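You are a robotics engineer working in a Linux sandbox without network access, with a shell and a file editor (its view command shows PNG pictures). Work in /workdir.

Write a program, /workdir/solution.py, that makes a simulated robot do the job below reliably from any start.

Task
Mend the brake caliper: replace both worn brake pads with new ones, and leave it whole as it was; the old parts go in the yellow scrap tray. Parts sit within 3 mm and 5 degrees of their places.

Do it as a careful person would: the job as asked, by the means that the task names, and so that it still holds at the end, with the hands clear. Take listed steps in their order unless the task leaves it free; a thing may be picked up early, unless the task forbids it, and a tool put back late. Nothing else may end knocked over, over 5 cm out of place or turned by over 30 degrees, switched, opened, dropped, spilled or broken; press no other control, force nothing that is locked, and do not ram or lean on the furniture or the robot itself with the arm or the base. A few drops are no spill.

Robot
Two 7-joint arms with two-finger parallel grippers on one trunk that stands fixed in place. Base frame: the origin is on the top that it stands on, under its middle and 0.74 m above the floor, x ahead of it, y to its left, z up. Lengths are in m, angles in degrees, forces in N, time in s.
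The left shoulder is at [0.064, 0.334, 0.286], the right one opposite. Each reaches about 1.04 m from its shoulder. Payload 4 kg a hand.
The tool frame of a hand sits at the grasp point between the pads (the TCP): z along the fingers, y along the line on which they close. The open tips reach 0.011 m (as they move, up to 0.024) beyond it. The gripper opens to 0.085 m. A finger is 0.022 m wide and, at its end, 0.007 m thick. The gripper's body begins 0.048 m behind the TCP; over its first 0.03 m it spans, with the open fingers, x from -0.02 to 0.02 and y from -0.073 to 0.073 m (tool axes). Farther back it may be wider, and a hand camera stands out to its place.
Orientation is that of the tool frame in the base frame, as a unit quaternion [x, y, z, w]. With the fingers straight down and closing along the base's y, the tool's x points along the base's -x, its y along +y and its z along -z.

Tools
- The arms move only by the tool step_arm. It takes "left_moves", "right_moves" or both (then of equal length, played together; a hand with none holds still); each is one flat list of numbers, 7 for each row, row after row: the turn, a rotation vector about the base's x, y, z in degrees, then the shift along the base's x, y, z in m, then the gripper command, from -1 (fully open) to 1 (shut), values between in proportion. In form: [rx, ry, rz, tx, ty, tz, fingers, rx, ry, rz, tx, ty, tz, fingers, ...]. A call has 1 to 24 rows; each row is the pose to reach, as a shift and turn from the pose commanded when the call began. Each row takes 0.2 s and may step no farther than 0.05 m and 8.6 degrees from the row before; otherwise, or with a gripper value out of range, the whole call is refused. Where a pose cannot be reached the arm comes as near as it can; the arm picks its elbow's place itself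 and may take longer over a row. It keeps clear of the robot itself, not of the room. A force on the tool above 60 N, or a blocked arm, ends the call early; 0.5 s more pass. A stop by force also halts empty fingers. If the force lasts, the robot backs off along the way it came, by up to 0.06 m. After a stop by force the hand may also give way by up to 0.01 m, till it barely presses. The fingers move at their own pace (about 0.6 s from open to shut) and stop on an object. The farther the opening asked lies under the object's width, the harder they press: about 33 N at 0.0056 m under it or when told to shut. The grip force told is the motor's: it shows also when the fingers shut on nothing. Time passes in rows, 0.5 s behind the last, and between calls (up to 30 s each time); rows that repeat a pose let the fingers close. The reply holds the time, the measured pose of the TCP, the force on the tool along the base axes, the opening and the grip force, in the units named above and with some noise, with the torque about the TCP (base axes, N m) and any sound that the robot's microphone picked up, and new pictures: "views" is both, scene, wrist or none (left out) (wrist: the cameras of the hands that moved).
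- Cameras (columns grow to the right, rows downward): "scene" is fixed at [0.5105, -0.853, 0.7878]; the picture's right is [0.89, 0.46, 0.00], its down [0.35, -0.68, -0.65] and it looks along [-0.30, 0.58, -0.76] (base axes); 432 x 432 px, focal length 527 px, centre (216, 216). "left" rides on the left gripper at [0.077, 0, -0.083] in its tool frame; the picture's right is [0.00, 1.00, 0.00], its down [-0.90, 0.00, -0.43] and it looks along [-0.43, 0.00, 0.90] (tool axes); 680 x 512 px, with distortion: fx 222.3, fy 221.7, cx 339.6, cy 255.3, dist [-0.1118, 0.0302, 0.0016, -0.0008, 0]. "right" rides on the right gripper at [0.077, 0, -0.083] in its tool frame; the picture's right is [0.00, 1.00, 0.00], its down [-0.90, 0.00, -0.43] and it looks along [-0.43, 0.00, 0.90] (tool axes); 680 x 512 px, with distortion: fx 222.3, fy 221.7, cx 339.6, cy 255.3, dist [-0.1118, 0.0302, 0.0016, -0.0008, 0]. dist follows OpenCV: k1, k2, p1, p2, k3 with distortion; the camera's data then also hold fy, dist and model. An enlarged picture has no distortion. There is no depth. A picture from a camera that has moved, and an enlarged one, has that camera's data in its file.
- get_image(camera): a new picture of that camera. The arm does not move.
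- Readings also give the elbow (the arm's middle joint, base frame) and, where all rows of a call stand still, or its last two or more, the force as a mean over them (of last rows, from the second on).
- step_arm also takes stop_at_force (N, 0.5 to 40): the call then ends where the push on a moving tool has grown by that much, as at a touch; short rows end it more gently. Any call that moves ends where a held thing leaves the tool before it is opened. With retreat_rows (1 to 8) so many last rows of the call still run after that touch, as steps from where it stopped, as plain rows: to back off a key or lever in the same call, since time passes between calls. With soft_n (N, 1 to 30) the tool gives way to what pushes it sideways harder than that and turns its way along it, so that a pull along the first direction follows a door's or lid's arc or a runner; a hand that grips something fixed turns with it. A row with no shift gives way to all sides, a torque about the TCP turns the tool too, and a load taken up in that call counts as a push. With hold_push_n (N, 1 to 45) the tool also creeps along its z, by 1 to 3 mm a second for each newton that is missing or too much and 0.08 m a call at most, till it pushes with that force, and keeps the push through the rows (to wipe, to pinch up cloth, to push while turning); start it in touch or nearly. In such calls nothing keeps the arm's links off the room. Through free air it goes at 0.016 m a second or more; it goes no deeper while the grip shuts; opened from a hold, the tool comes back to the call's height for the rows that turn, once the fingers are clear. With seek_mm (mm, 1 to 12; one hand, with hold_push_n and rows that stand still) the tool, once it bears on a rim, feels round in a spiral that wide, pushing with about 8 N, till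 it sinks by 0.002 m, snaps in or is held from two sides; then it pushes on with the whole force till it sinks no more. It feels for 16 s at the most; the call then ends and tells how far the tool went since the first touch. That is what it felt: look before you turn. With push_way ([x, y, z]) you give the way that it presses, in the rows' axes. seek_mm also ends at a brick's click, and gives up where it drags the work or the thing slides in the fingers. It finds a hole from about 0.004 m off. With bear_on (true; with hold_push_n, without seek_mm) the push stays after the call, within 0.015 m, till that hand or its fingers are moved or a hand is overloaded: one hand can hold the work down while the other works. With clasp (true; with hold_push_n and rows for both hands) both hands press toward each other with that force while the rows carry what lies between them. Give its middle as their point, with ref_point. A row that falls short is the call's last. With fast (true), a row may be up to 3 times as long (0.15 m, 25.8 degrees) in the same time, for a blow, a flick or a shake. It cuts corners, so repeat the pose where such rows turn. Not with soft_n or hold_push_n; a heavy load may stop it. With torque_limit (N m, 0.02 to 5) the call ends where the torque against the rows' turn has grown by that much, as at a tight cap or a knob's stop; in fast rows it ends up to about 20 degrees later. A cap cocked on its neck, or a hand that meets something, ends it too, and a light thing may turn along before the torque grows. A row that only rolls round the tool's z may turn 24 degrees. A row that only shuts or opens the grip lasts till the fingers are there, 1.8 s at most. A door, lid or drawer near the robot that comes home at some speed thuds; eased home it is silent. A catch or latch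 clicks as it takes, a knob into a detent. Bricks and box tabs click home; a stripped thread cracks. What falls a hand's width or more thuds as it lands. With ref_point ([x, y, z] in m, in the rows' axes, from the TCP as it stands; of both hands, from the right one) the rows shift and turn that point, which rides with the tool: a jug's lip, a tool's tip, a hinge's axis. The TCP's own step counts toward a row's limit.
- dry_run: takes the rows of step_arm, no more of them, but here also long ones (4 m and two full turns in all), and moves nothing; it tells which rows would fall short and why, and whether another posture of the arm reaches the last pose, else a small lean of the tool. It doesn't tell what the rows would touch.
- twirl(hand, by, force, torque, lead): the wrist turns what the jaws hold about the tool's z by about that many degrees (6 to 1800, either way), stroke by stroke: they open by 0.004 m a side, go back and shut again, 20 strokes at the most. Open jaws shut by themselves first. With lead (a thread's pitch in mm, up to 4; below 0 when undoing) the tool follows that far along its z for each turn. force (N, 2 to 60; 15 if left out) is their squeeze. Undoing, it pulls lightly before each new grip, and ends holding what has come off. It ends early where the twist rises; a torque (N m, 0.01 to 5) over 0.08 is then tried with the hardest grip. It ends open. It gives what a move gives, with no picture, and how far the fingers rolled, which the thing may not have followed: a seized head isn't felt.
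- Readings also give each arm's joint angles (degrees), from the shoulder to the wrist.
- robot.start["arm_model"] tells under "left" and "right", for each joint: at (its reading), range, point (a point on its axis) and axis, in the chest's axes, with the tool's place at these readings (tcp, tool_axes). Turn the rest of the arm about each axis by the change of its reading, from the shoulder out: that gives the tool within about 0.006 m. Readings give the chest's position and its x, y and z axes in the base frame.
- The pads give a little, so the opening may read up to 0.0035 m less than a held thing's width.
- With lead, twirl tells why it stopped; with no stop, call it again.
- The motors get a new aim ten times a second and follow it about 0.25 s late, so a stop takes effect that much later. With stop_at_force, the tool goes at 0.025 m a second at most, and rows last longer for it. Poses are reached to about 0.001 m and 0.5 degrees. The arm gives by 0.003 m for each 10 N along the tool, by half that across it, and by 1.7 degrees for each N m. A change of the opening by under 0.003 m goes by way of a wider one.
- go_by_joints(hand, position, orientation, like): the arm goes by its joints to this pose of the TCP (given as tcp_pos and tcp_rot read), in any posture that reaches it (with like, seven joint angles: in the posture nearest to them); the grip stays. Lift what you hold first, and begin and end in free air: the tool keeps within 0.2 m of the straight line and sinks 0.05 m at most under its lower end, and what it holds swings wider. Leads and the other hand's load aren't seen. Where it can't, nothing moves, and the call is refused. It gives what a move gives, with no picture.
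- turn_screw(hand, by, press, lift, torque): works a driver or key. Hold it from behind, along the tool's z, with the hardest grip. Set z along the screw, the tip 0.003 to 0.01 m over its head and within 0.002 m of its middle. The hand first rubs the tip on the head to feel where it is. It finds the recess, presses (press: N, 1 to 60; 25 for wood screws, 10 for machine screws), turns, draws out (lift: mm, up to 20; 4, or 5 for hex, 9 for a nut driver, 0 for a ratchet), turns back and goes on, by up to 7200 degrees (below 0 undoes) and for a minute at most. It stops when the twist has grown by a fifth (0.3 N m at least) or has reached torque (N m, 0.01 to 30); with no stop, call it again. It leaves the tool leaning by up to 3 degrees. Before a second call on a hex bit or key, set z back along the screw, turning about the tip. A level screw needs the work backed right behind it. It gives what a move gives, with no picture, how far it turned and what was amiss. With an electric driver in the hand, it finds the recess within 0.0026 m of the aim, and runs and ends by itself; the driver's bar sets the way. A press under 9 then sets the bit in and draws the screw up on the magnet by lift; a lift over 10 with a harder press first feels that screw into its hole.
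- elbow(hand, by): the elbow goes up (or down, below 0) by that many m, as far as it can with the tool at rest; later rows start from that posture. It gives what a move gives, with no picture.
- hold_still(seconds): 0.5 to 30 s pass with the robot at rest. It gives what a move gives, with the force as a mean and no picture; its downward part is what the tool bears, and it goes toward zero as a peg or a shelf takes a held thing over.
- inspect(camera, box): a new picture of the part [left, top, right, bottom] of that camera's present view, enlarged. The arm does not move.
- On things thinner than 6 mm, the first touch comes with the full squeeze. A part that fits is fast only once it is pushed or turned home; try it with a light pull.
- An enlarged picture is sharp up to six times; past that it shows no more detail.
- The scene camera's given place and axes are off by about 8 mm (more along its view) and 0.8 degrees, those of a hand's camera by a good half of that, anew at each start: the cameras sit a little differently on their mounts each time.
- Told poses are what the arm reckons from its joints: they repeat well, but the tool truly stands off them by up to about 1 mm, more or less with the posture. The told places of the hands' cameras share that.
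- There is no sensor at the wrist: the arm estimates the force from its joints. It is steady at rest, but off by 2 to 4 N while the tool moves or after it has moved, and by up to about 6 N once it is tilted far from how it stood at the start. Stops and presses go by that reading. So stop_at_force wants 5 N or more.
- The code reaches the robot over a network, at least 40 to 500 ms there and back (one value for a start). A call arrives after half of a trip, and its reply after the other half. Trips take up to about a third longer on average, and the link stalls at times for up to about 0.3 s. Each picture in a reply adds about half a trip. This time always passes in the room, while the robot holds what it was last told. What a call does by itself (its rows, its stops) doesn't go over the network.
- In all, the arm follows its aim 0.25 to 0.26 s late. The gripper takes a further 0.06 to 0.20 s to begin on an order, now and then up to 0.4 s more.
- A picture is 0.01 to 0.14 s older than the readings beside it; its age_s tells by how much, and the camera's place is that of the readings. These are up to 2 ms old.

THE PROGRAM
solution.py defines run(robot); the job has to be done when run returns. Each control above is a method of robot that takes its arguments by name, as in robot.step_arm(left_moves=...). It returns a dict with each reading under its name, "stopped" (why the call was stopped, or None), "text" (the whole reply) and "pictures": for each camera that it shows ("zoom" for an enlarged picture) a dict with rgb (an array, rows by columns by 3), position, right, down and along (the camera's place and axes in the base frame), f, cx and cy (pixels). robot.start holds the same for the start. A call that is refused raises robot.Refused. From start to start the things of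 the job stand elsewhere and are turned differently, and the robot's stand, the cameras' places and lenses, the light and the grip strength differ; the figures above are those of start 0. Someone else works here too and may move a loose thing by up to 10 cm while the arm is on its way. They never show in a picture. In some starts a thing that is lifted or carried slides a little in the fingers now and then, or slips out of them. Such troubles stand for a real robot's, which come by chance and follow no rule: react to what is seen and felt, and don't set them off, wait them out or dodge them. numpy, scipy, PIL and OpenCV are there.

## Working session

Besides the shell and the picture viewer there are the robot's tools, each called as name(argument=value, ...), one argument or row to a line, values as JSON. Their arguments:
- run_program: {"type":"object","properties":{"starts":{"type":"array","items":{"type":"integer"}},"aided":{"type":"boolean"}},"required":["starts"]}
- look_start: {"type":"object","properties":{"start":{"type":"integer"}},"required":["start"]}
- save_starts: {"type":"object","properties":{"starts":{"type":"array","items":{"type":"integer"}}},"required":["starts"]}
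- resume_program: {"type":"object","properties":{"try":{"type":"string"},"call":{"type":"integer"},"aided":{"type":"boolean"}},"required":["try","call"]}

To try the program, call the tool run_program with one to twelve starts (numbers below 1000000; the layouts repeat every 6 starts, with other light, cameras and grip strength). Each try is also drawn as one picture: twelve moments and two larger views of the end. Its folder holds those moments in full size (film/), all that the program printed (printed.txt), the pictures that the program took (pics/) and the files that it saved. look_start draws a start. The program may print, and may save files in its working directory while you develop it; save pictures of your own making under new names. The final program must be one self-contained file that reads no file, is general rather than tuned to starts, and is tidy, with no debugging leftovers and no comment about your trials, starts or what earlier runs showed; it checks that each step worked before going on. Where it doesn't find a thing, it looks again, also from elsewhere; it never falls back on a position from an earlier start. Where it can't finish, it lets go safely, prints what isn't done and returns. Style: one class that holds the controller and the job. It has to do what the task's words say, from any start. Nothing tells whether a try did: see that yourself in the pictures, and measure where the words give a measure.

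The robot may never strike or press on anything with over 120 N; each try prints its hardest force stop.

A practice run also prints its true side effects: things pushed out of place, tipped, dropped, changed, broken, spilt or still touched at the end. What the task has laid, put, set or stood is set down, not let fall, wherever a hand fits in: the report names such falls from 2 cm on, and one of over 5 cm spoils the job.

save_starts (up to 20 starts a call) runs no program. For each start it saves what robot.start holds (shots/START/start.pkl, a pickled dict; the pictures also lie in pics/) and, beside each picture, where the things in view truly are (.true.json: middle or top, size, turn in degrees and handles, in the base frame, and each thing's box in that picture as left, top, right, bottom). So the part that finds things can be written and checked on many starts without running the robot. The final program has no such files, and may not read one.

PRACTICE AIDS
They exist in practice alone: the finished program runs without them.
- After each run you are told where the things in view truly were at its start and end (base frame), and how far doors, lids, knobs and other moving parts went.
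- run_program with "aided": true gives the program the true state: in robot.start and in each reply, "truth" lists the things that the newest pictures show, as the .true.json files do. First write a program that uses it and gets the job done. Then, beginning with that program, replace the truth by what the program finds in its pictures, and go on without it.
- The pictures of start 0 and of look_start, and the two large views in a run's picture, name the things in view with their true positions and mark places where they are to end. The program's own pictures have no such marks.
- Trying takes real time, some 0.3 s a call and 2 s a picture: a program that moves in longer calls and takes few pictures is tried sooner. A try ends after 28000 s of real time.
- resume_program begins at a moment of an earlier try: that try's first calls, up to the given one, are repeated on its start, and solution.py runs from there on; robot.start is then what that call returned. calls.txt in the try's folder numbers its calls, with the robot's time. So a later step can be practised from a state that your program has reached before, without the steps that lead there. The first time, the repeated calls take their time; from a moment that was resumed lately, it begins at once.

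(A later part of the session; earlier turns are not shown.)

run_program(
  starts=[87,88,89,90,91,92,93,94,95,96,97,98],
  aided=false,
)

```text
start 87: the program ran to its end; ended at 428 s after 228 calls; force stops 0; side effects: none; picture: runs/041_start87/film.png
truly, at the start (base frame, m): brake caliper middle [0.32, 0.211, 0.056], turned 169.0 degrees; new brake pad middle [0.559, 0.261, 0.039], turned -171.0 degrees; new brake pad middle [0.572, 0.172, 0.039], turned -171.0 degrees; pad pin middle [0.344, 0.218, 0.098], turned 169.0 degrees; pad pin middle [0.302, 0.226, 0.098], turned 169.0 degrees; dust cover middle [0.32, 0.211, 0.116], turned 169.0 degrees; yellow scrap tray top [0.064, 0.166, 0.004], turned 178.0 degrees; brake caliper leaflet middle [0.319, -0.088, 0.133], turned 174.0 degrees; brake pad board middle [0.567, 0.209, 0.016], turned -171.0 degrees
truly, at the end (base frame, m): brake caliper middle [0.32, 0.211, 0.056], turned 169.0 degrees; new brake pad middle [0.319, 0.205, 0.09], turned 169.0 degrees; new brake pad middle [0.321, 0.218, 0.09], turned -11.0 degrees; pad pin middle [0.343, 0.218, 0.098], turned 169.0 degrees; pad pin middle [0.302, 0.226, 0.098], turned 169.0 degrees; dust cover middle [0.32, 0.211, 0.116], turned 169.0 degrees; worn brake pad middle [0.065, 0.206, 0.007], turned -122.0 degrees; worn brake pad middle [0.064, 0.123, 0.007], turned -123.0 degrees; yellow scrap tray top [0.063, 0.166, 0.004], turned 178.0 degrees; brake caliper leaflet middle [0.319, -0.088, 0.133], turned 174.0 degrees

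start 88: the program ran to its end; ended at 369 s after 231 calls; force stops 0; side effects: none; picture: runs/041_start88/film.png
truly, at the start (base frame, m): brake caliper middle [0.208, -0.311, 0.056], turned 83.0 degrees; new brake pad middle [0.26, -0.584, 0.039], turned 87.0 degrees; new brake pad middle [0.17, -0.579, 0.039], turned 87.0 degrees; pad pin middle [0.216, -0.333, 0.098], turned 83.0 degrees; pad pin middle [0.221, -0.292, 0.098], turned 83.0 degrees; dust cover middle [0.208, -0.311, 0.116], turned 83.0 degrees; yellow scrap tray top [0.206, -0.013, 0.004], turned 84.0 degrees; yellow scrap tray middle [0.206, -0.013, 0.02], turned 84.0 degrees; brake pad board middle [0.207, -0.581, 0.016], turned 87.0 degrees
truly, at the end (base frame, m): brake caliper middle [0.208, -0.311, 0.056], turned 83.0 degrees; new brake pad middle [0.214, -0.312, 0.09], turned -97.0 degrees; new brake pad middle [0.201, -0.31, 0.09], turned 83.0 degrees; pad pin middle [0.216, -0.333, 0.098], turned 83.0 degrees; pad pin middle [0.221, -0.291, 0.098], turned 83.0 degrees; dust cover middle [0.208, -0.311, 0.116], turned 84.0 degrees; worn brake pad middle [0.169, -0.008, 0.007], turned -96.0 degrees; worn brake pad middle [0.245, -0.016, 0.007], turned -126.0 degrees; yellow scrap tray top [0.206, -0.013, 0.004], turned 84.0 degrees

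start 89: the program ran to its end; ended at 503 s after 273 calls; force stops 0; side effects: none; picture: runs/041_start89/film.png
truly, at the start (base frame, m): brake caliper middle [0.204, 0.25, 0.056], turned -98.0 degrees; new brake pad middle [0.111, 0.536, 0.039], turned -86.0 degrees; new brake pad middle [0.201, 0.542, 0.039], turned -86.0 degrees; pad pin middle [0.196, 0.273, 0.098], turned -98.0 degrees; pad pin middle [0.19, 0.231, 0.098], turned -98.0 degrees; dust cover middle [0.204, 0.25, 0.116], turned -98.0 degrees; yellow scrap tray top [0.195, -0.015, 0.004], turned -88.0 degrees; brake caliper leaflet middle [0.462, 0.219, 0.133], turned -87.0 degrees; yellow scrap tray middle [0.195, -0.015, 0.02], turned -88.0 degrees; brake pad board middle [0.164, 0.539, 0.016], turned -86.0 degrees
truly, at the end (base frame, m): brake caliper middle [0.204, 0.25, 0.056], turned -98.0 degrees; new brake pad middle [0.21, 0.249, 0.09], turned -98.0 degrees; new brake pad middle [0.197, 0.251, 0.09], turned 82.0 degrees; pad pin middle [0.196, 0.273, 0.098], turned -98.0 degrees; pad pin middle [0.19, 0.231, 0.098], turned -98.0 degrees; dust cover middle [0.204, 0.25, 0.116], turned -98.0 degrees; worn brake pad middle [0.158, -0.016, 0.007], turned 121.0 degrees; worn brake pad middle [0.236, -0.013, 0.007], turned -58.0 degrees; yellow scrap tray top [0.195, -0.015, 0.004], turned -88.0 degrees; brake caliper leaflet middle [0.462, 0.219, 0.133], turned -87.0 degrees

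start 90: the program ran to its end; ended at 403 s after 230 calls; force stops 0; side effects: none; picture: runs/041_start90/film.png
truly, at the start (base frame, m): brake caliper middle [0.228, -0.302, 0.056], turned 95.0 degrees; new brake pad middle [0.249, -0.606, 0.039], turned 80.0 degrees; new brake pad middle [0.16, -0.592, 0.039], turned 80.0 degrees; pad pin middle [0.241, -0.322, 0.098], turned 95.0 degrees; pad pin middle [0.237, -0.28, 0.098], turned 95.0 degrees; dust cover middle [0.228, -0.302, 0.116], turned 95.0 degrees; yellow scrap tray top [0.233, -0.022, 0.004], turned 57.0 degrees; brake pad board middle [0.197, -0.598, 0.016], turned 80.0 degrees; yellow scrap tray middle [0.233, -0.022, 0.02], turned 57.0 degrees
truly, at the end (base frame, m): brake caliper middle [0.228, -0.302, 0.056], turned 95.0 degrees; new brake pad middle [0.234, -0.301, 0.09], turned -85.0 degrees; new brake pad middle [0.222, -0.302, 0.09], turned 96.0 degrees; pad pin middle [0.241, -0.322, 0.098], turned 95.0 degrees; pad pin middle [0.237, -0.28, 0.098], turned 95.0 degrees; dust cover middle [0.228, -0.302, 0.116], turned 95.0 degrees; worn brake pad middle [0.265, -0.043, 0.007], turned 56.0 degrees; worn brake pad middle [0.202, -0.001, 0.007], turned 57.0 degrees; yellow scrap tray top [0.233, -0.022, 0.004], turned 57.0 degrees

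start 91: the program ran to its end; ended at 469 s after 282 calls; force stops 0; side effects: none; picture: runs/041_start91/film.png
truly, at the start (base frame, m): brake caliper middle [0.201, 0.264, 0.056], turned -98.0 degrees; new brake pad middle [0.114, 0.557, 0.039], turned -103.0 degrees; new brake pad middle [0.201, 0.537, 0.039], turned -103.0 degrees; pad pin middle [0.193, 0.286, 0.098], turned -98.0 degrees; pad pin middle [0.187, 0.245, 0.098], turned -98.0 degrees; dust cover middle [0.201, 0.264, 0.116], turned -98.0 degrees; yellow scrap tray top [0.232, 0.002, 0.004], turned -119.0 degrees; brake caliper leaflet middle [0.483, 0.207, 0.133], turned -89.0 degrees; yellow scrap tray middle [0.232, 0.002, 0.02], turned -119.0 degrees; brake pad board middle [0.165, 0.545, 0.016], turned -103.0 degrees
truly, at the end (base frame, m): brake caliper middle [0.201, 0.263, 0.056], turned -98.0 degrees; new brake pad middle [0.195, 0.265, 0.09], turned 82.0 degrees; new brake pad middle [0.207, 0.263, 0.09], turned -98.0 degrees; dust cover middle [0.201, 0.263, 0.116], turned -98.0 degrees; worn brake pad middle [0.198, 0.023, 0.007], turned 120.0 degrees; worn brake pad middle [0.269, -0.016, 0.007], turned -59.0 degrees; yellow scrap tray top [0.232, 0.002, 0.004], turned -119.0 degrees; brake caliper leaflet middle [0.483, 0.207, 0.133], turned -89.0 degrees

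start 92: the program ran to its end; ended at 471 s after 237 calls; force stops 0; side effects: none; picture: runs/041_start92/film.png
truly, at the start (base frame, m): brake caliper middle [0.207, 0.28, 0.056], turned -66.0 degrees; new brake pad middle [0.12, 0.556, 0.039], turned -90.0 degrees; new brake pad middle [0.21, 0.555, 0.039], turned -90.0 degrees; pad pin middle [0.188, 0.295, 0.098], turned -66.0 degrees; pad pin middle [0.205, 0.257, 0.098], turned -66.0 degrees; dust cover middle [0.207, 0.28, 0.116], turned -66.0 degrees; yellow scrap tray top [0.185, 0.01, 0.004], turned -110.0 degrees; brake caliper leaflet middle [0.472, 0.195, 0.133], turned -103.0 degrees; yellow scrap tray middle [0.185, 0.01, 0.02], turned -110.0 degrees; brake pad board middle [0.173, 0.556, 0.016], turned -90.0 degrees
truly, at the end (base frame, m): brake caliper middle [0.207, 0.28, 0.056], turned -66.0 degrees; new brake pad middle [0.213, 0.283, 0.09], turned -66.0 degrees; new brake pad middle [0.201, 0.278, 0.09], turned 114.0 degrees; pad pin middle [0.188, 0.295, 0.098], turned -65.0 degrees; pad pin middle [0.205, 0.257, 0.098], turned -66.0 degrees; dust cover middle [0.207, 0.28, 0.116], turned -67.0 degrees; worn brake pad middle [0.15, 0.024, 0.007], turned 100.0 degrees; worn brake pad middle [0.225, -0.003, 0.007], turned -50.0 degrees; yellow scrap tray top [0.185, 0.01, 0.004], turned -110.0 degrees; brake caliper leaflet middle [0.472, 0.195, 0.133], turned -103.0 degrees

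start 93: the program ran to its end; ended at 504 s after 258 calls; force stops 0; side effects: none; picture: runs/041_start93/film.png
truly, at the start (base frame, m): brake caliper middle [0.32, 0.211, 0.056], turned 169.0 degrees; new brake pad middle [0.559, 0.261, 0.039], turned -171.0 degrees; new brake pad middle [0.572, 0.172, 0.039], turned -171.0 degrees; pad pin middle [0.344, 0.218, 0.098], turned 169.0 degrees; pad pin middle [0.302, 0.226, 0.098], turned 169.0 degrees; dust cover middle [0.32, 0.211, 0.116], turned 169.0 degrees; yellow scrap tray top [0.064, 0.166, 0.004], turned 178.0 degrees; brake caliper leaflet middle [0.319, -0.088, 0.133], turned 174.0 degrees; brake pad board middle [0.567, 0.209, 0.016], turned -171.0 degrees
truly, at the end (base frame, m): brake caliper middle [0.32, 0.211, 0.056], turned 169.0 degrees; new brake pad middle [0.319, 0.205, 0.09], turned 169.0 degrees; new brake pad middle [0.321, 0.218, 0.09], turned -11.0 degrees; pad pin middle [0.343, 0.218, 0.098], turned 169.0 degrees; pad pin middle [0.302, 0.226, 0.098], turned 169.0 degrees; dust cover middle [0.32, 0.211, 0.116], turned 169.0 degrees; worn brake pad middle [0.067, 0.205, 0.007], turned -122.0 degrees; worn brake pad middle [0.059, 0.127, 0.007], turned -122.0 degrees; yellow scrap tray top [0.063, 0.166, 0.004], turned 178.0 degrees; brake caliper leaflet middle [0.319, -0.088, 0.133], turned 174.0 degrees

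start 94: the program ran to its end; ended at 419 s after 240 calls; force stops 0; side effects: none; picture: runs/041_start94/film.png
truly, at the start (base frame, m): brake caliper middle [0.208, -0.311, 0.056], turned 83.0 degrees; new brake pad middle [0.26, -0.584, 0.039], turned 87.0 degrees; new brake pad middle [0.17, -0.579, 0.039], turned 87.0 degrees; pad pin middle [0.216, -0.333, 0.098], turned 83.0 degrees; pad pin middle [0.221, -0.292, 0.098], turned 83.0 degrees; dust cover middle [0.208, -0.311, 0.116], turned 83.0 degrees; yellow scrap tray top [0.206, -0.013, 0.004], turned 84.0 degrees; brake pad board middle [0.207, -0.581, 0.016], turned 87.0 degrees
truly, at the end (base frame, m): brake caliper middle [0.208, -0.311, 0.056], turned 83.0 degrees; new brake pad middle [0.214, -0.311, 0.09], turned -97.0 degrees; new brake pad middle [0.201, -0.31, 0.09], turned 83.0 degrees; pad pin middle [0.216, -0.333, 0.098], turned 84.0 degrees; pad pin middle [0.221, -0.291, 0.098], turned 83.0 degrees; dust cover middle [0.208, -0.311, 0.116], turned 83.0 degrees; worn brake pad middle [0.168, -0.009, 0.007], turned -96.0 degrees; worn brake pad middle [0.244, -0.015, 0.007], turned -126.0 degrees; yellow scrap tray top [0.206, -0.013, 0.004], turned 84.0 degrees

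start 95: the program ran to its end; ended at 470 s after 280 calls; force stops 0; side effects: none; picture: runs/041_start95/film.png
truly, at the start (base frame, m): brake caliper middle [0.204, 0.25, 0.056], turned -98.0 degrees; new brake pad middle [0.111, 0.536, 0.039], turned -86.0 degrees; new brake pad middle [0.201, 0.542, 0.039], turned -86.0 degrees; pad pin middle [0.196, 0.273, 0.098], turned -98.0 degrees; pad pin middle [0.19, 0.231, 0.098], turned -98.0 degrees; dust cover middle [0.204, 0.25, 0.116], turned -98.0 degrees; yellow scrap tray top [0.195, -0.015, 0.004], turned -88.0 degrees; brake caliper leaflet middle [0.462, 0.219, 0.133], turned -87.0 degrees; yellow scrap tray middle [0.195, -0.015, 0.02], turned -88.0 degrees; brake pad board middle [0.164, 0.539, 0.016], turned -86.0 degrees
truly, at the end (base frame, m): brake caliper middle [0.204, 0.25, 0.056], turned -98.0 degrees; new brake pad middle [0.21, 0.25, 0.09], turned -98.0 degrees; new brake pad middle [0.197, 0.251, 0.09], turned 82.0 degrees; pad pin middle [0.196, 0.273, 0.098], turned -98.0 degrees; pad pin middle [0.19, 0.231, 0.098], turned -98.0 degrees; dust cover middle [0.204, 0.25, 0.116], turned -98.0 degrees; worn brake pad middle [0.158, -0.016, 0.007], turned 121.0 degrees; worn brake pad middle [0.237, -0.012, 0.007], turned -58.0 degrees; yellow scrap tray top [0.195, -0.015, 0.004], turned -88.0 degrees; brake caliper leaflet middle [0.462, 0.219, 0.133], turned -87.0 degrees

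start 96: the program ran to its end; ended at 402 s after 232 calls; force stops 0; side effects: none; picture: runs/041_start96/film.png
truly, at the start (base frame, m): brake caliper middle [0.228, -0.302, 0.056], turned 95.0 degrees; new brake pad middle [0.249, -0.607, 0.039], turned 80.0 degrees; new brake pad middle [0.16, -0.592, 0.039], turned 80.0 degrees; pad pin middle [0.241, -0.322, 0.098], turned 95.0 degrees; pad pin middle [0.237, -0.28, 0.098], turned 95.0 degrees; dust cover middle [0.228, -0.302, 0.116], turned 95.0 degrees; yellow scrap tray top [0.233, -0.022, 0.004], turned 57.0 degrees; brake pad board middle [0.197, -0.598, 0.016], turned 80.0 degrees; yellow scrap tray middle [0.233, -0.022, 0.02], turned 57.0 degrees
truly, at the end (base frame, m): brake caliper middle [0.228, -0.302, 0.056], turned 95.0 degrees; new brake pad middle [0.234, -0.301, 0.09], turned -85.0 degrees; new brake pad middle [0.222, -0.303, 0.09], turned 95.0 degrees; pad pin middle [0.241, -0.321, 0.098], turned 96.0 degrees; pad pin middle [0.237, -0.28, 0.098], turned 96.0 degrees; dust cover middle [0.228, -0.302, 0.116], turned 96.0 degrees; worn brake pad middle [0.267, -0.045, 0.007], turned 57.0 degrees; worn brake pad middle [0.201, -0.002, 0.007], turned 56.0 degrees; yellow scrap tray top [0.233, -0.023, 0.004], turned 57.0 degrees

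start 97: the program ran to its end; ended at 491 s after 308 calls; force stops 0; side effects: none; picture: runs/041_start97/film.png
truly, at the start (base frame, m): brake caliper middle [0.201, 0.264, 0.056], turned -98.0 degrees; new brake pad middle [0.114, 0.557, 0.039], turned -103.0 degrees; new brake pad middle [0.201, 0.537, 0.039], turned -103.0 degrees; pad pin middle [0.193, 0.286, 0.098], turned -98.0 degrees; pad pin middle [0.187, 0.245, 0.098], turned -98.0 degrees; dust cover middle [0.201, 0.264, 0.116], turned -98.0 degrees; yellow scrap tray top [0.232, 0.002, 0.004], turned -119.0 degrees; brake caliper leaflet middle [0.483, 0.207, 0.133], turned -89.0 degrees; yellow scrap tray middle [0.232, 0.002, 0.02], turned -119.0 degrees; brake pad board middle [0.165, 0.545, 0.016], turned -103.0 degrees
truly, at the end (base frame, m): brake caliper middle [0.201, 0.264, 0.056], turned -98.0 degrees; new brake pad middle [0.194, 0.265, 0.09], turned 82.0 degrees; new brake pad middle [0.207, 0.263, 0.09], turned -98.0 degrees; pad pin middle [0.193, 0.286, 0.098], turned -98.0 degrees; dust cover middle [0.201, 0.264, 0.116], turned -98.0 degrees; worn brake pad middle [0.196, 0.023, 0.007], turned 120.0 degrees; worn brake pad middle [0.267, -0.018, 0.007], turned 120.0 degrees; yellow scrap tray top [0.232, 0.002, 0.004], turned -119.0 degrees; brake caliper leaflet middle [0.483, 0.207, 0.133], turned -89.0 degrees

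start 98: the program ran to its end; ended at 457 s after 244 calls; force stops 0; side effects: none; picture: runs/041_start98/film.png
truly, at the start (base frame, m): brake caliper middle [0.207, 0.28, 0.056], turned -66.0 degrees; new brake pad middle [0.12, 0.556, 0.039], turned -90.0 degrees; new brake pad middle [0.21, 0.555, 0.039], turned -90.0 degrees; pad pin middle [0.188, 0.295, 0.098], turned -66.0 degrees; pad pin middle [0.205, 0.257, 0.098], turned -66.0 degrees; dust cover middle [0.207, 0.28, 0.116], turned -66.0 degrees; yellow scrap tray top [0.185, 0.01, 0.004], turned -110.0 degrees; brake caliper leaflet middle [0.472, 0.195, 0.133], turned -103.0 degrees; yellow scrap tray middle [0.185, 0.01, 0.02], turned -110.0 degrees; brake pad board middle [0.173, 0.556, 0.016], turned -90.0 degrees; washing basket middle [0.393, 0.884, 0.043], turned -90.0 degrees; teal t-shirt middle [0.515, 0.892, 0.038], its own corners (two of the hem, then the upper outer ends) [[0.387, 0.941, 0.006], [0.457, 0.784, 0.006], [0.534, 0.811, 0.018], [0.478, 0.945, 0.005]], the middle of its top edge [0.558, 0.81, 0.008], 13% lying open; teal t-shirt middle [0.263, 0.882, 0.04], its own corners (two of the hem, then the upper outer ends) [[0.328, 0.902, 0.006], [0.316, 0.912, 0.006], [0.348, 0.877, 0.005], [0.299, 0.997, 0.044]], the middle of its top edge [0.215, 0.914, 0.08], 12% lying open
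truly, at the end (base frame, m): brake caliper middle [0.207, 0.28, 0.056], turned -66.0 degrees; new brake pad middle [0.212, 0.283, 0.09], turned -66.0 degrees; new brake pad middle [0.201, 0.278, 0.09], turned 114.0 degrees; pad pin middle [0.188, 0.295, 0.098], turned -66.0 degrees; pad pin middle [0.205, 0.257, 0.098], turned -66.0 degrees; dust cover middle [0.207, 0.28, 0.116], turned -66.0 degrees; worn brake pad middle [0.149, 0.024, 0.007], turned 100.0 degrees; worn brake pad middle [0.223, -0.003, 0.007], turned -49.0 degrees; yellow scrap tray top [0.185, 0.01, 0.004], turned -110.0 degrees; brake caliper leaflet middle [0.472, 0.195, 0.133], turned -103.0 degrees
```

```bash
cd /workdir; for d in runs/041_start*; do echo "$d printed: [$(cat $d/printed.txt | head -3)]"; done; ls runs/041_start91 runs/041_start91/film; ls runs/041_start91/pics | tail -30; tail -50 runs/041_start91/calls.txt | cut -c1-200
```

```text
runs/041_start87 printed: []
runs/041_start88 printed: []
runs/041_start89 printed: []
runs/041_start90 printed: []
runs/041_start91 printed: []
runs/041_start92 printed: []
runs/041_start93 printed: []
runs/041_start94 printed: []
runs/041_start95 printed: []
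runs/041_start96 printed: []
runs/041_start97 printed: []
runs/041_start98 printed: []
runs/041_start91:
calls.txt
film
film.png
pics
printed.txt
solution.py

runs/041_start91/film:
00_0s.png
01_31s.png
02_56s.png
03_81s.png
04_107s.png
05_133s.png
06_158s.png
07_201s.png
08_254s.png
09_318s.png
10_397s.png
11_469s.png
274_zoom.json
274_zoom.png
276_zoom.json
276_zoom.png
284_zoom.json
284_zoom.png
287_zoom.json
287_zoom.png
289_zoom.json
289_zoom.png
292_zoom.json
292_zoom.png
294_zoom.json
294_zoom.png
298_zoom.json
298_zoom.png
301_zoom.json
301_zoom.png
304_zoom.json
304_zoom.png
306_zoom.json
306_zoom.png
313_zoom.json
313_zoom.png
316_zoom.json
316_zoom.png
319_zoom.json
319_zoom.png
323_zoom.json
323_zoom.png
233 396.3 s step_arm
234 397.1 s step_arm
235 397.3 s inspect
236 399.6 s step_arm
237 399.7 s inspect
238 402.2 s step_arm
239 403.4 s step_arm
240 404.6 s step_arm
241 409.7 s step_arm
242 411.9 s step_arm
243 412.9 s step_arm
244 414.6 s step_arm
245 414.7 s inspect
246 416.9 s step_arm
247 418.0 s hold_still
248 418.1 s inspect
249 418.7 s inspect
250 422.4 s step_arm
251 423.2 s step_arm
252 423.4 s inspect
253 425.6 s step_arm
254 425.7 s inspect
255 427.7 s step_arm
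256 429.0 s step_arm
257 432.6 s step_arm
258 432.8 s inspect
259 435.1 s step_arm
260 437.3 s step_arm
261 437.5 s inspect
262 441.8 s step_arm
263 441.9 s inspect
264 443.9 s step_arm
265 444.1 s inspect
266 446.3 s step_arm
267 447.7 s step_arm
268 450.2 s step_arm
269 452.6 s step_arm
270 454.3 s step_arm
271 455.9 s step_arm
272 456.0 s inspect
273 458.4 s step_arm
274 459.5 s hold_still
275 459.7 s inspect
276 461.3 s step_arm
277 462.5 s hold_still
278 462.6 s inspect
279 464.4 s step_arm
280 465.6 s hold_still
281 465.7 s inspect
282 469.4 s step_arm
```

View /workdir/runs/041_start91/film.png

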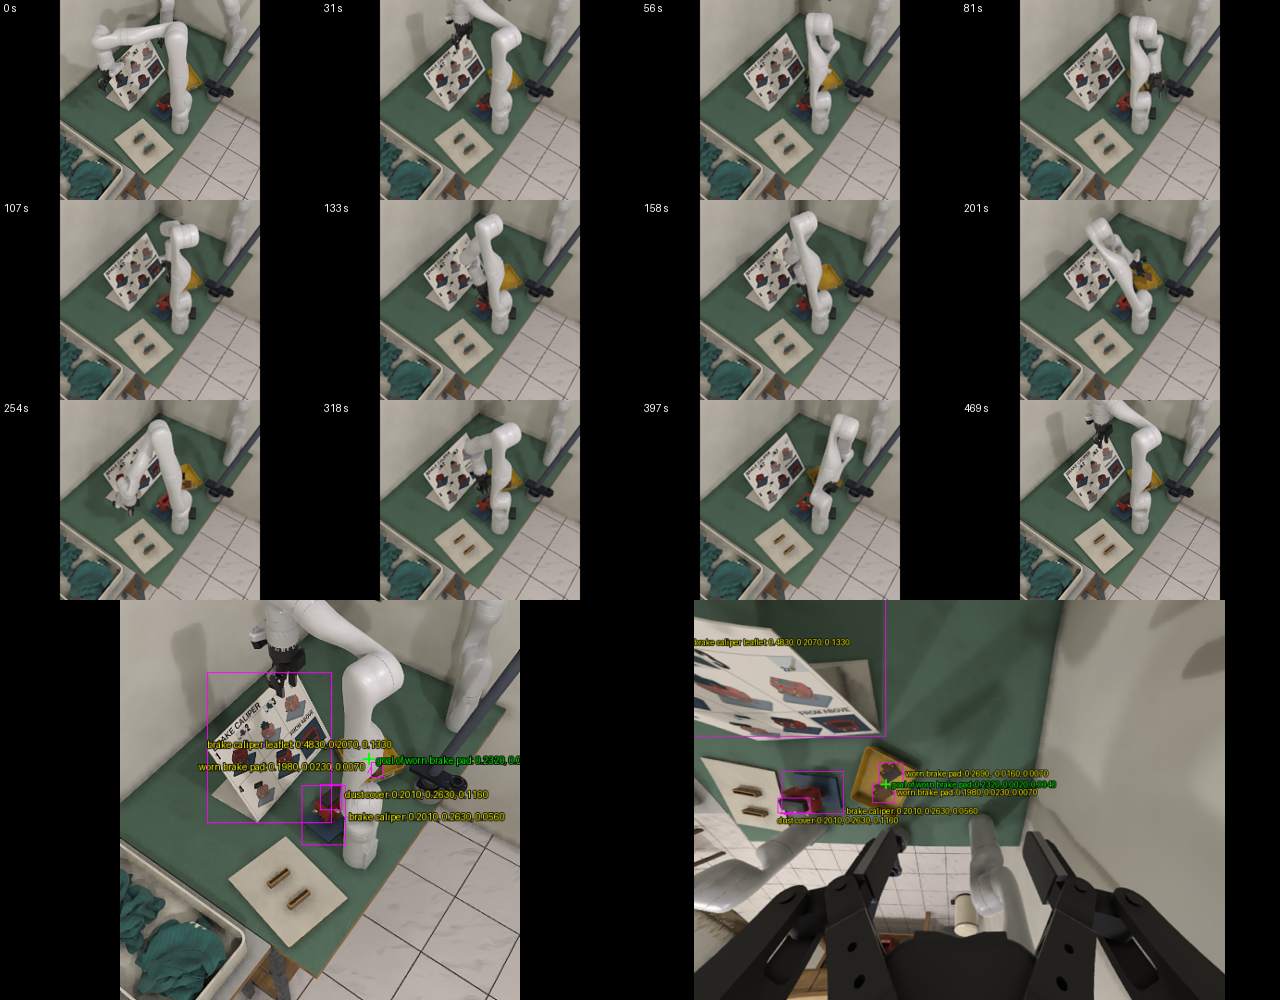

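```bash
cd /workdir && python3 - <<'E'
import glob,cv2,numpy as np
for s in (91,97):
    fs=sorted(glob.glob(f'runs/041_start{s}/pics/*_zoom.png'))[-20:]
    ims=[]
    for f in fs:
        im=cv2.resize(cv2.imread(f),(340,256)); cv2.putText(im,f.split('/')[-1][:3],(5,20),0,0.6,(0,255,255),2); ims.append(im)
    cv2.imwrite(f'tmp/m_{s}.png',np.vstack([np.hstack(ims[i:i+5]) for i in range(0,20,5)]))
E
```

```text
(no output)
```

View /workdir/tmp/m_91.png

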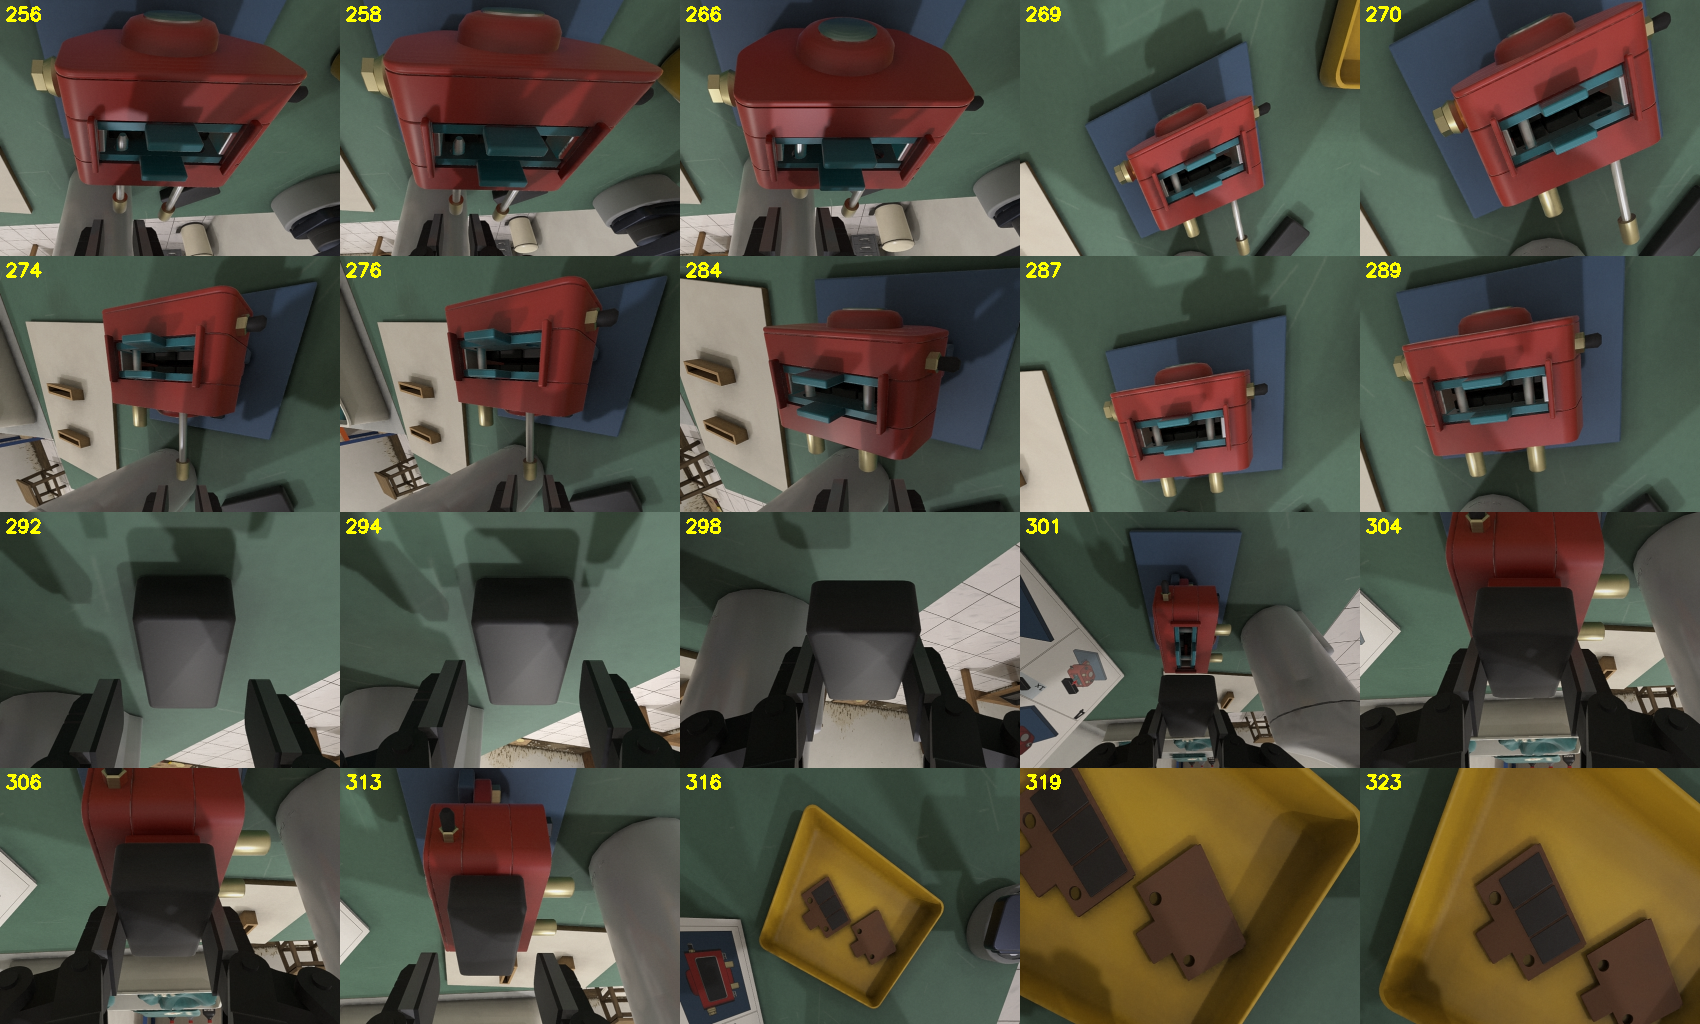

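View /workdir/tmp/m_97.png

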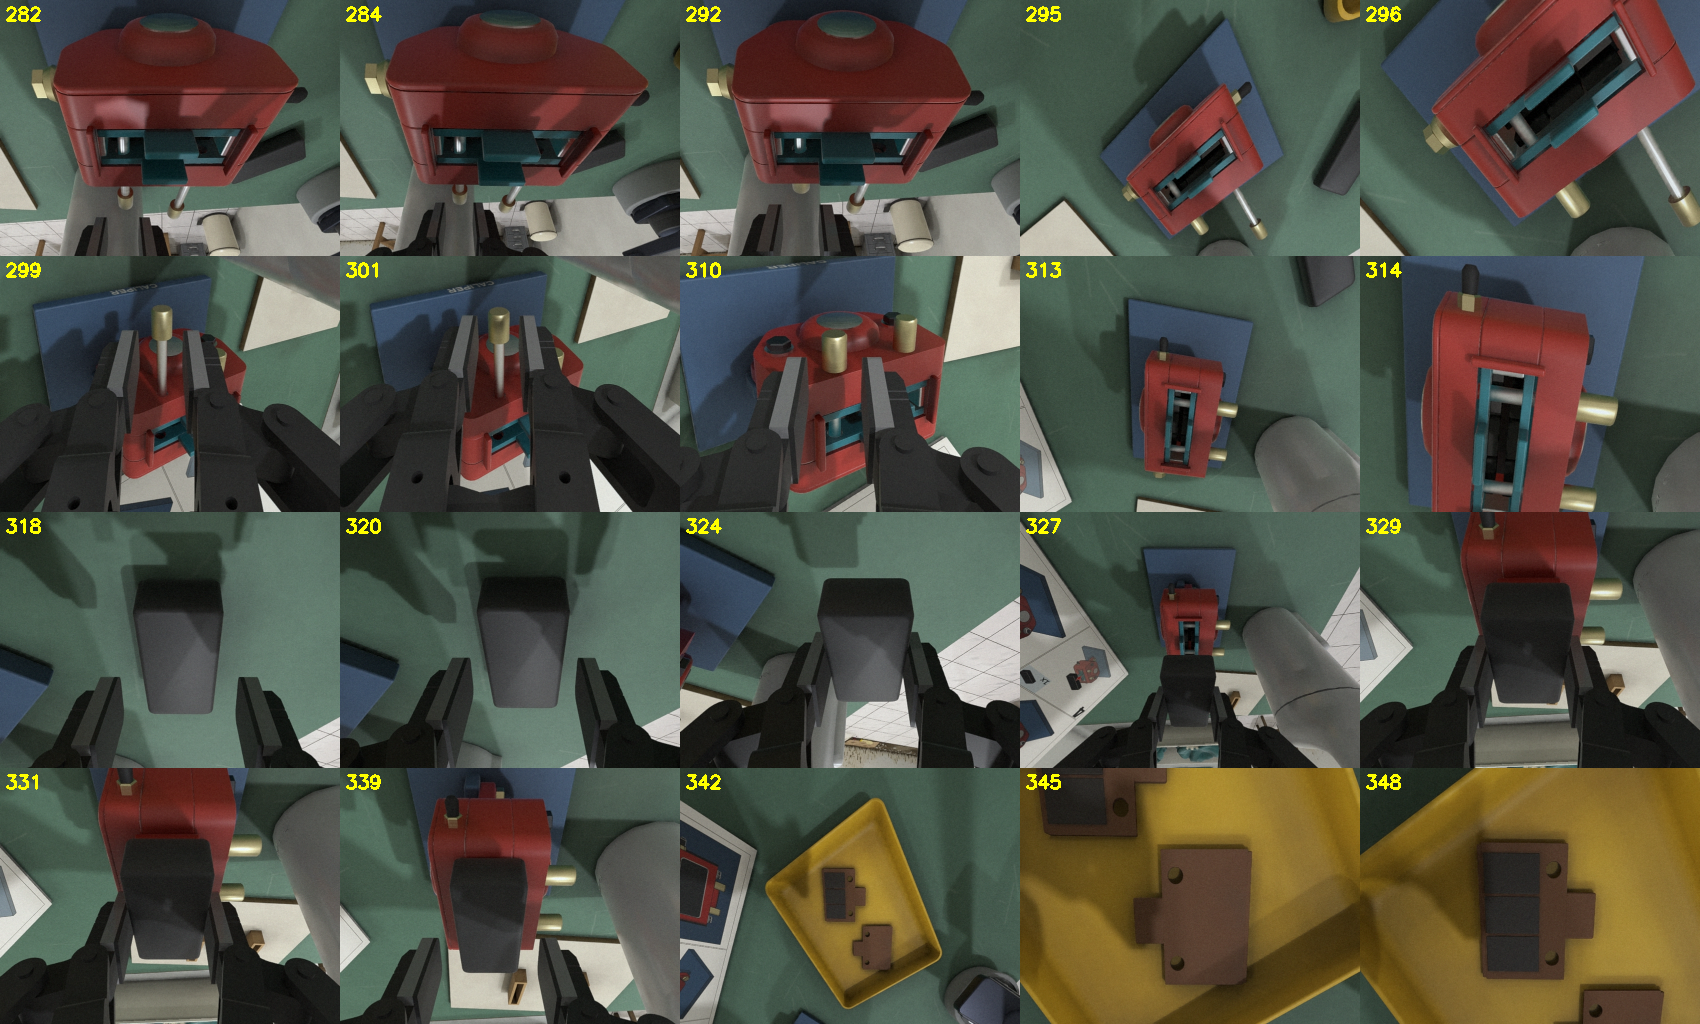

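```bash
cd /workdir && cat > mont.py <<'E'
"""mont.py RUN: all pictures that a try took, small, as one sheet"""
import glob,cv2,numpy as np,sys
for run in sys.argv[1:]:
    fs=sorted(glob.glob(f'runs/{run}/pics/*.png'))
    fs=[f for f in fs if 'scene' not in f]
    ims=[]
    for f in fs:
        im=cv2.resize(cv2.imread(f),(150,113),interpolation=cv2.INTER_AREA); cv2.putText(im,f.split('/')[-1][:3],(3,12),0,0.4,(0,255,255),1); ims.append(im)
    n=12
    while len(ims)%n: ims.append(np.zeros_like(ims[0]))
    cv2.imwrite(f'tmp/sheet_{run}.png',np.vstack([np.hstack(ims[i:i+n]) for i in range(0,len(ims),n)]))
E
python3 mont.py 041_start93 041_start97; for d in runs/041_start*; do echo "$d $(awk '{print $4}' $d/calls.txt | sort | uniq -c | tr -s ' \n' ' ') late wide views at: $(awk '$4=="get_image" && $2>60 {printf "%s(%ss) ", $1,$2}' $d/calls.txt)"; done
```

```text
runs/041_start87  8 get_image 7 hold_still 61 inspect 152 step_arm  late wide views at: 
runs/041_start88  7 get_image 1 go_by_joints 10 hold_still 67 inspect 146 step_arm  late wide views at: 
runs/041_start89  7 get_image 15 hold_still 82 inspect 169 step_arm  late wide views at: 
runs/041_start90  7 get_image 10 hold_still 67 inspect 146 step_arm  late wide views at: 
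runs/041_start91  7 get_image 16 hold_still 87 inspect 172 step_arm  late wide views at: 
runs/041_start92  7 get_image 2 go_by_joints 7 hold_still 60 inspect 161 step_arm  late wide views at: 
runs/041_start93  8 get_image 8 hold_still 72 inspect 170 step_arm  late wide views at: 33(61.2s) 34(61.7s) 
runs/041_start94  8 get_image 11 hold_still 71 inspect 150 step_arm  late wide views at: 205(356.6s) 
runs/041_start95  7 get_image 15 hold_still 83 inspect 175 step_arm  late wide views at: 
runs/041_start96  7 get_image 10 hold_still 68 inspect 147 step_arm  late wide views at: 
runs/041_start97  7 get_image 18 hold_still 94 inspect 189 step_arm  late wide views at: 
runs/041_start98  7 get_image 1 go_by_joints 10 hold_still 68 inspect 158 step_arm  late wide views at: 
```

View /workdir/tmp/sheet_041_start93.png

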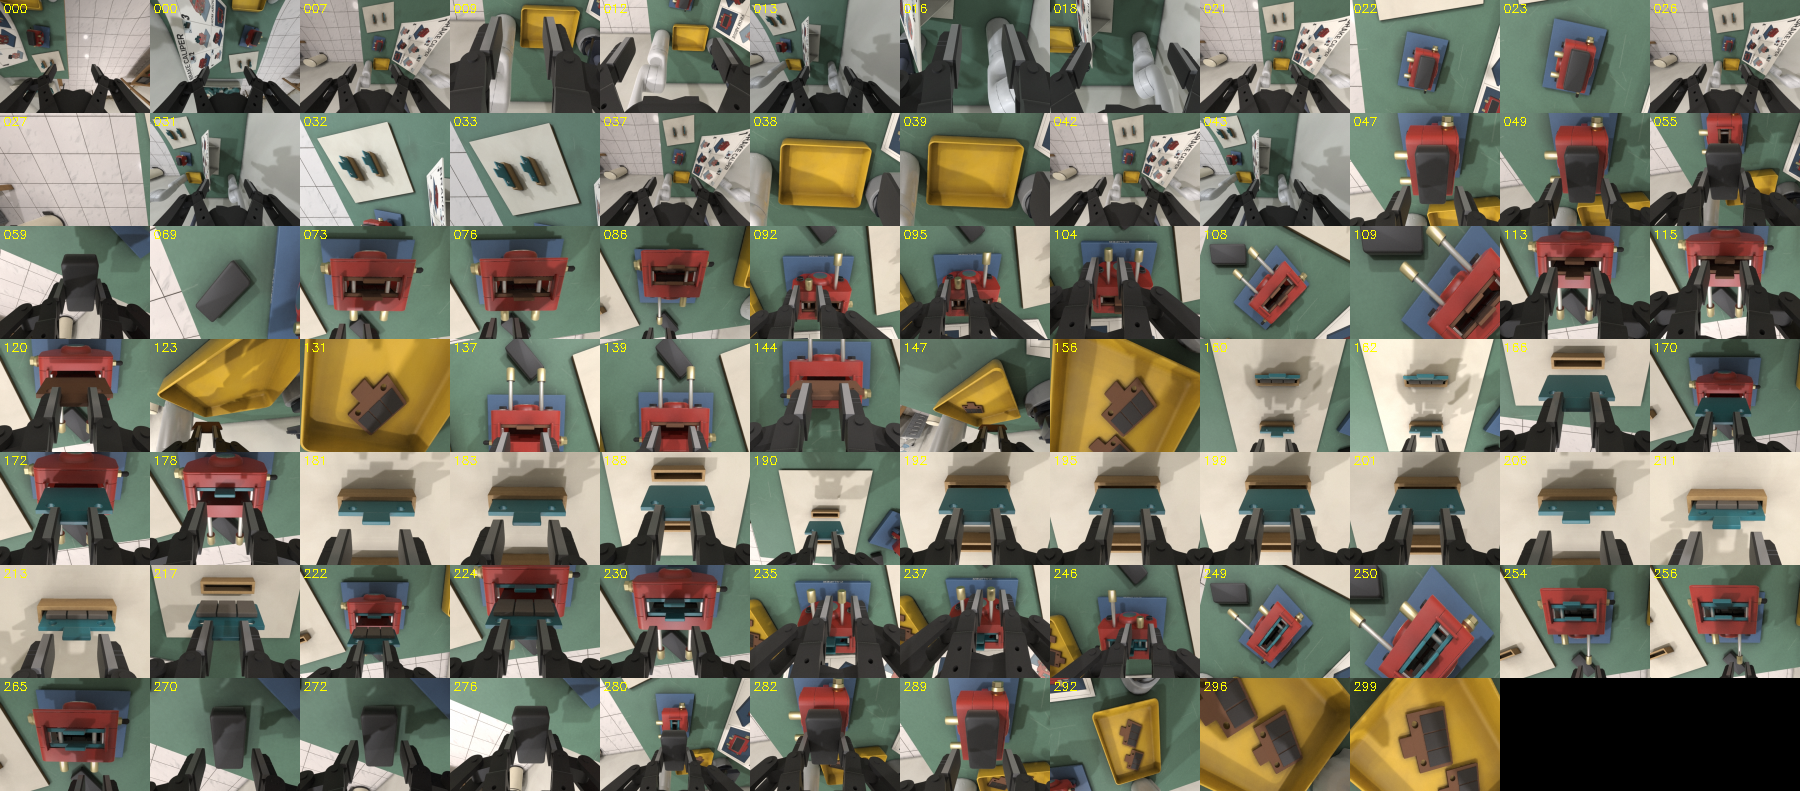

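View /workdir/tmp/sheet_041_start97.png

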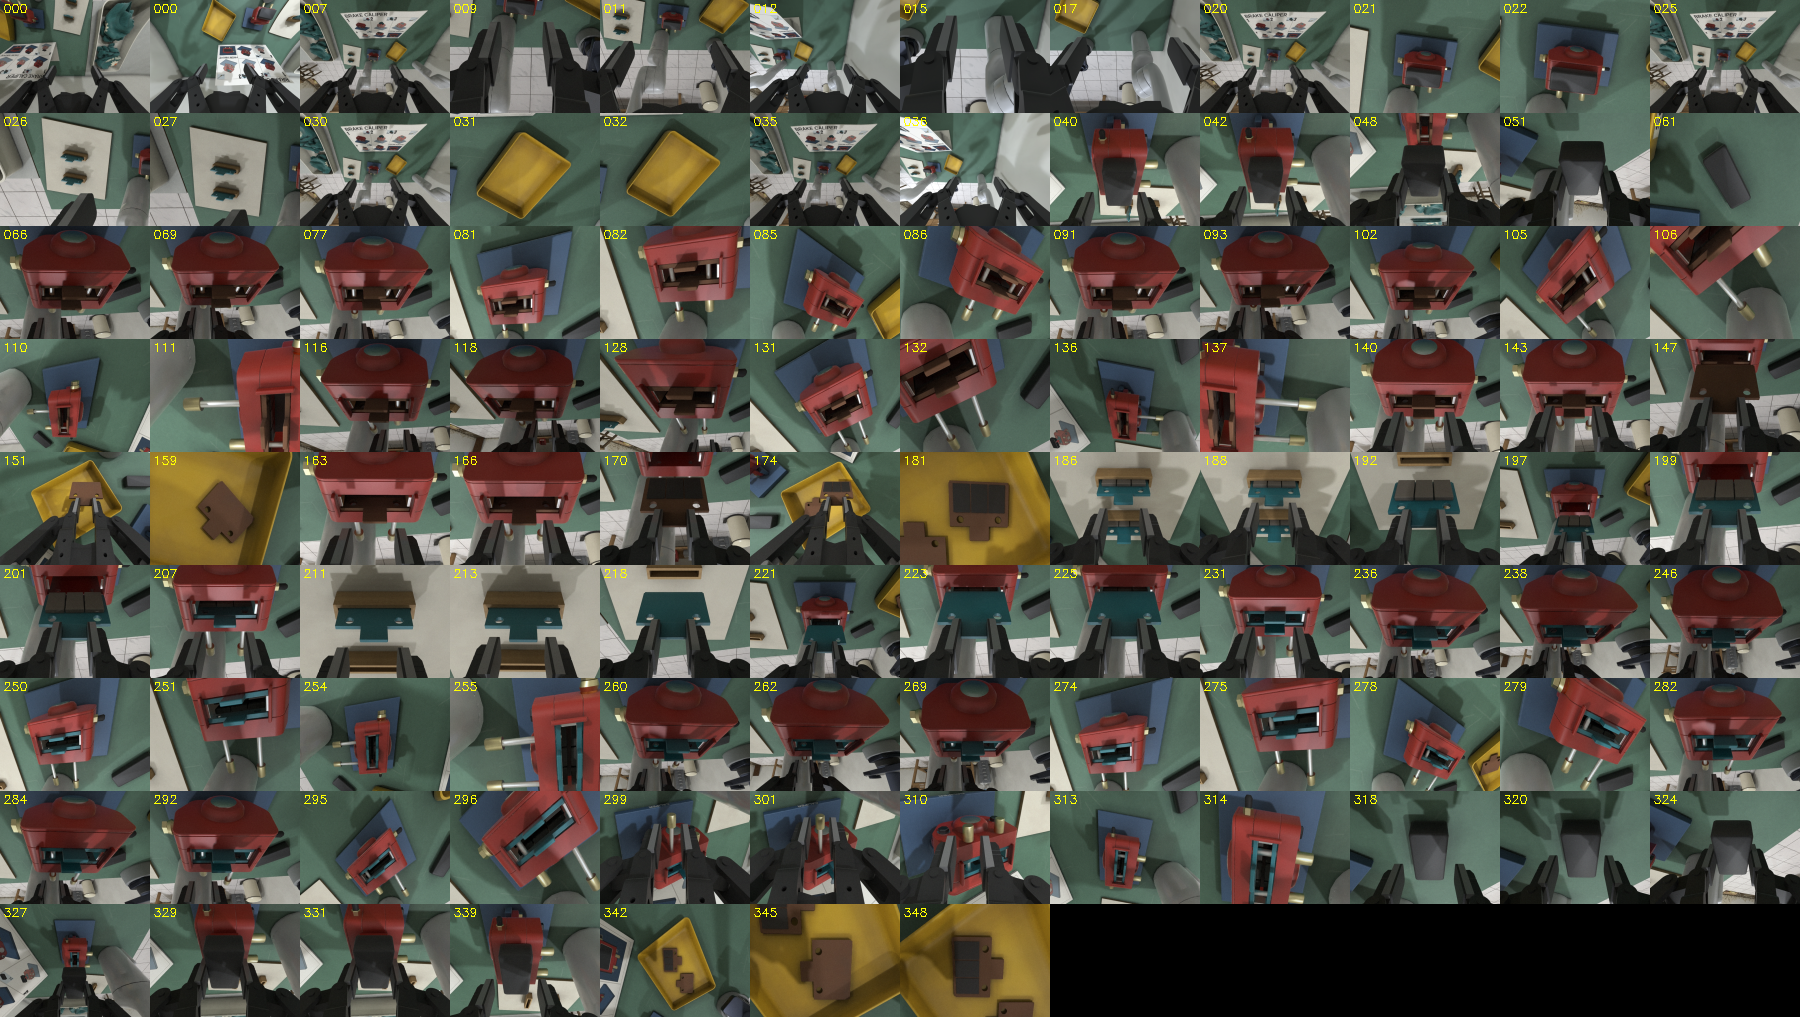

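```bash
cd /workdir && ls runs/041_start94/pics | grep png | tail -22 | tr '\n' ' '; ls runs/041_start94/pics | grep png | sed -n 20,28p | tr '\n' ' '; python3 - <<'E'
import glob,cv2,numpy as np
def g(s,n):
    f=glob.glob(f'runs/041_start{s}/pics/{n:03d}_*.png')[0]
    im=cv2.resize(cv2.imread(f),(425,320),interpolation=cv2.INTER_AREA); cv2.putText(im,f'{s}:{n}',(5,20),0,0.6,(0,255,255),2); return im
fs=sorted(glob.glob('runs/041_start94/pics/*.png'))
i=max(k for k,f in enumerate(fs) if 'zoom' not in f)
ns=[int(f.split('/')[-1][:3]) for f in fs[i-2:i+2]]
rows=[[g(93,n) for n in (166,188,208,217)],[g(97,n) for n in (251,255,275,296)],[g(94,n) for n in ns]]
cv2.imwrite('tmp/m_x.png',np.vstack([np.hstack(r) for r in rows]))
E
sed -n 195,262p runs/041_start97/calls.txt | tr '\n' ';'
```

```text
214_zoom.png 215_zoom.png 219_zoom.png 221_zoom.png 230_zoom.png 233_zoom.png 234_zoom.png 237_zoom.png 240_zoom.png 241_right.png 242_zoom.png 243_zoom.png 247_zoom.png 249_zoom.png 253_zoom.png 256_zoom.png 259_zoom.png 261_zoom.png 268_zoom.png 271_zoom.png 275_zoom.png 278_zoom.png 037_right.png 042_zoom.png 044_zoom.png 050_zoom.png 053_zoom.png 062_zoom.png 067_zoom.png 070_zoom.png 079_zoom.png 195 323.5 s step_arm;196 325.1 s step_arm;197 325.2 s inspect;198 329.1 s step_arm;199 330.3 s step_arm;200 332.5 s step_arm;201 333.3 s step_arm;202 333.4 s inspect;203 335.6 s step_arm;204 335.6 s inspect;205 338.0 s step_arm;206 339.0 s step_arm;207 340.2 s step_arm;208 342.0 s step_arm;209 343.0 s step_arm;210 344.6 s step_arm;211 344.7 s inspect;212 346.3 s step_arm;213 347.7 s step_arm;214 348.8 s hold_still;215 348.9 s inspect;216 349.4 s inspect;217 352.9 s step_arm;218 354.0 s hold_still;219 354.1 s inspect;220 354.6 s inspect;221 362.0 s step_arm;222 364.2 s step_arm;223 365.0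 s step_arm;224 365.1 s inspect;225 367.5 s step_arm;226 367.7 s inspect;227 369.8 s step_arm;228 370.8 s step_arm;229 371.8 s step_arm;230 374.2 s step_arm;231 375.2 s step_arm;232 376.8 s step_arm;233 376.9 s inspect;234 378.6 s step_arm;235 380.0 s step_arm;236 381.1 s hold_still;237 381.2 s inspect;238 381.8 s inspect;239 384.0 s step_arm;240 385.1 s hold_still;241 385.2 s inspect;242 385.8 s inspect;243 389.6 s step_arm;244 390.4 s step_arm;245 390.5 s inspect;246 393.0 s step_arm;247 393.1 s inspect;248 395.4 s step_arm;249 396.4 s step_arm;250 397.2 s step_arm;251 401.3 s step_arm;252 402.3 s step_arm;253 403.9 s step_arm;254 404.0 s inspect;255 406.4 s step_arm;256 407.5 s hold_still;257 407.6 s inspect;258 408.2 s inspect;259 416.4 s step_arm;260 417.2 s step_arm;261 417.3 s inspect;262 419.8 s step_arm;Traceback (most recent call last):
  File "<stdin>", line 8, in <module>
  File "<stdin>", line 3, in g
IndexError: list index out of range
```

View /workdir/tmp/m_x.png

```text
The path /workdir/tmp/m_x.png does not exist. Please provide a valid path.
```

```bash
cd /workdir && python3 - <<'E'
import glob,cv2,numpy as np
def g(s,n):
    f=min(glob.glob(f'runs/041_start{s}/pics/*.png'),key=lambda f:abs(int(f.split('/')[-1][:3])-n))
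    im=cv2.resize(cv2.imread(f),(425,320),interpolation=cv2.INTER_AREA); cv2.putText(im,f'{s}:'+f.split('/')[-1][:3],(5,20),0,0.6,(0,255,255),2); return im
rows=[[g(93,n) for n in (166,188,208,217)],[g(97,n) for n in (251,255,275,296)],[g(94,n) for n in (62,237,241,243)]]
cv2.imwrite('tmp/m_x.png',np.vstack([np.hstack(r) for r in rows]))
E
```

```text
(no output)
```

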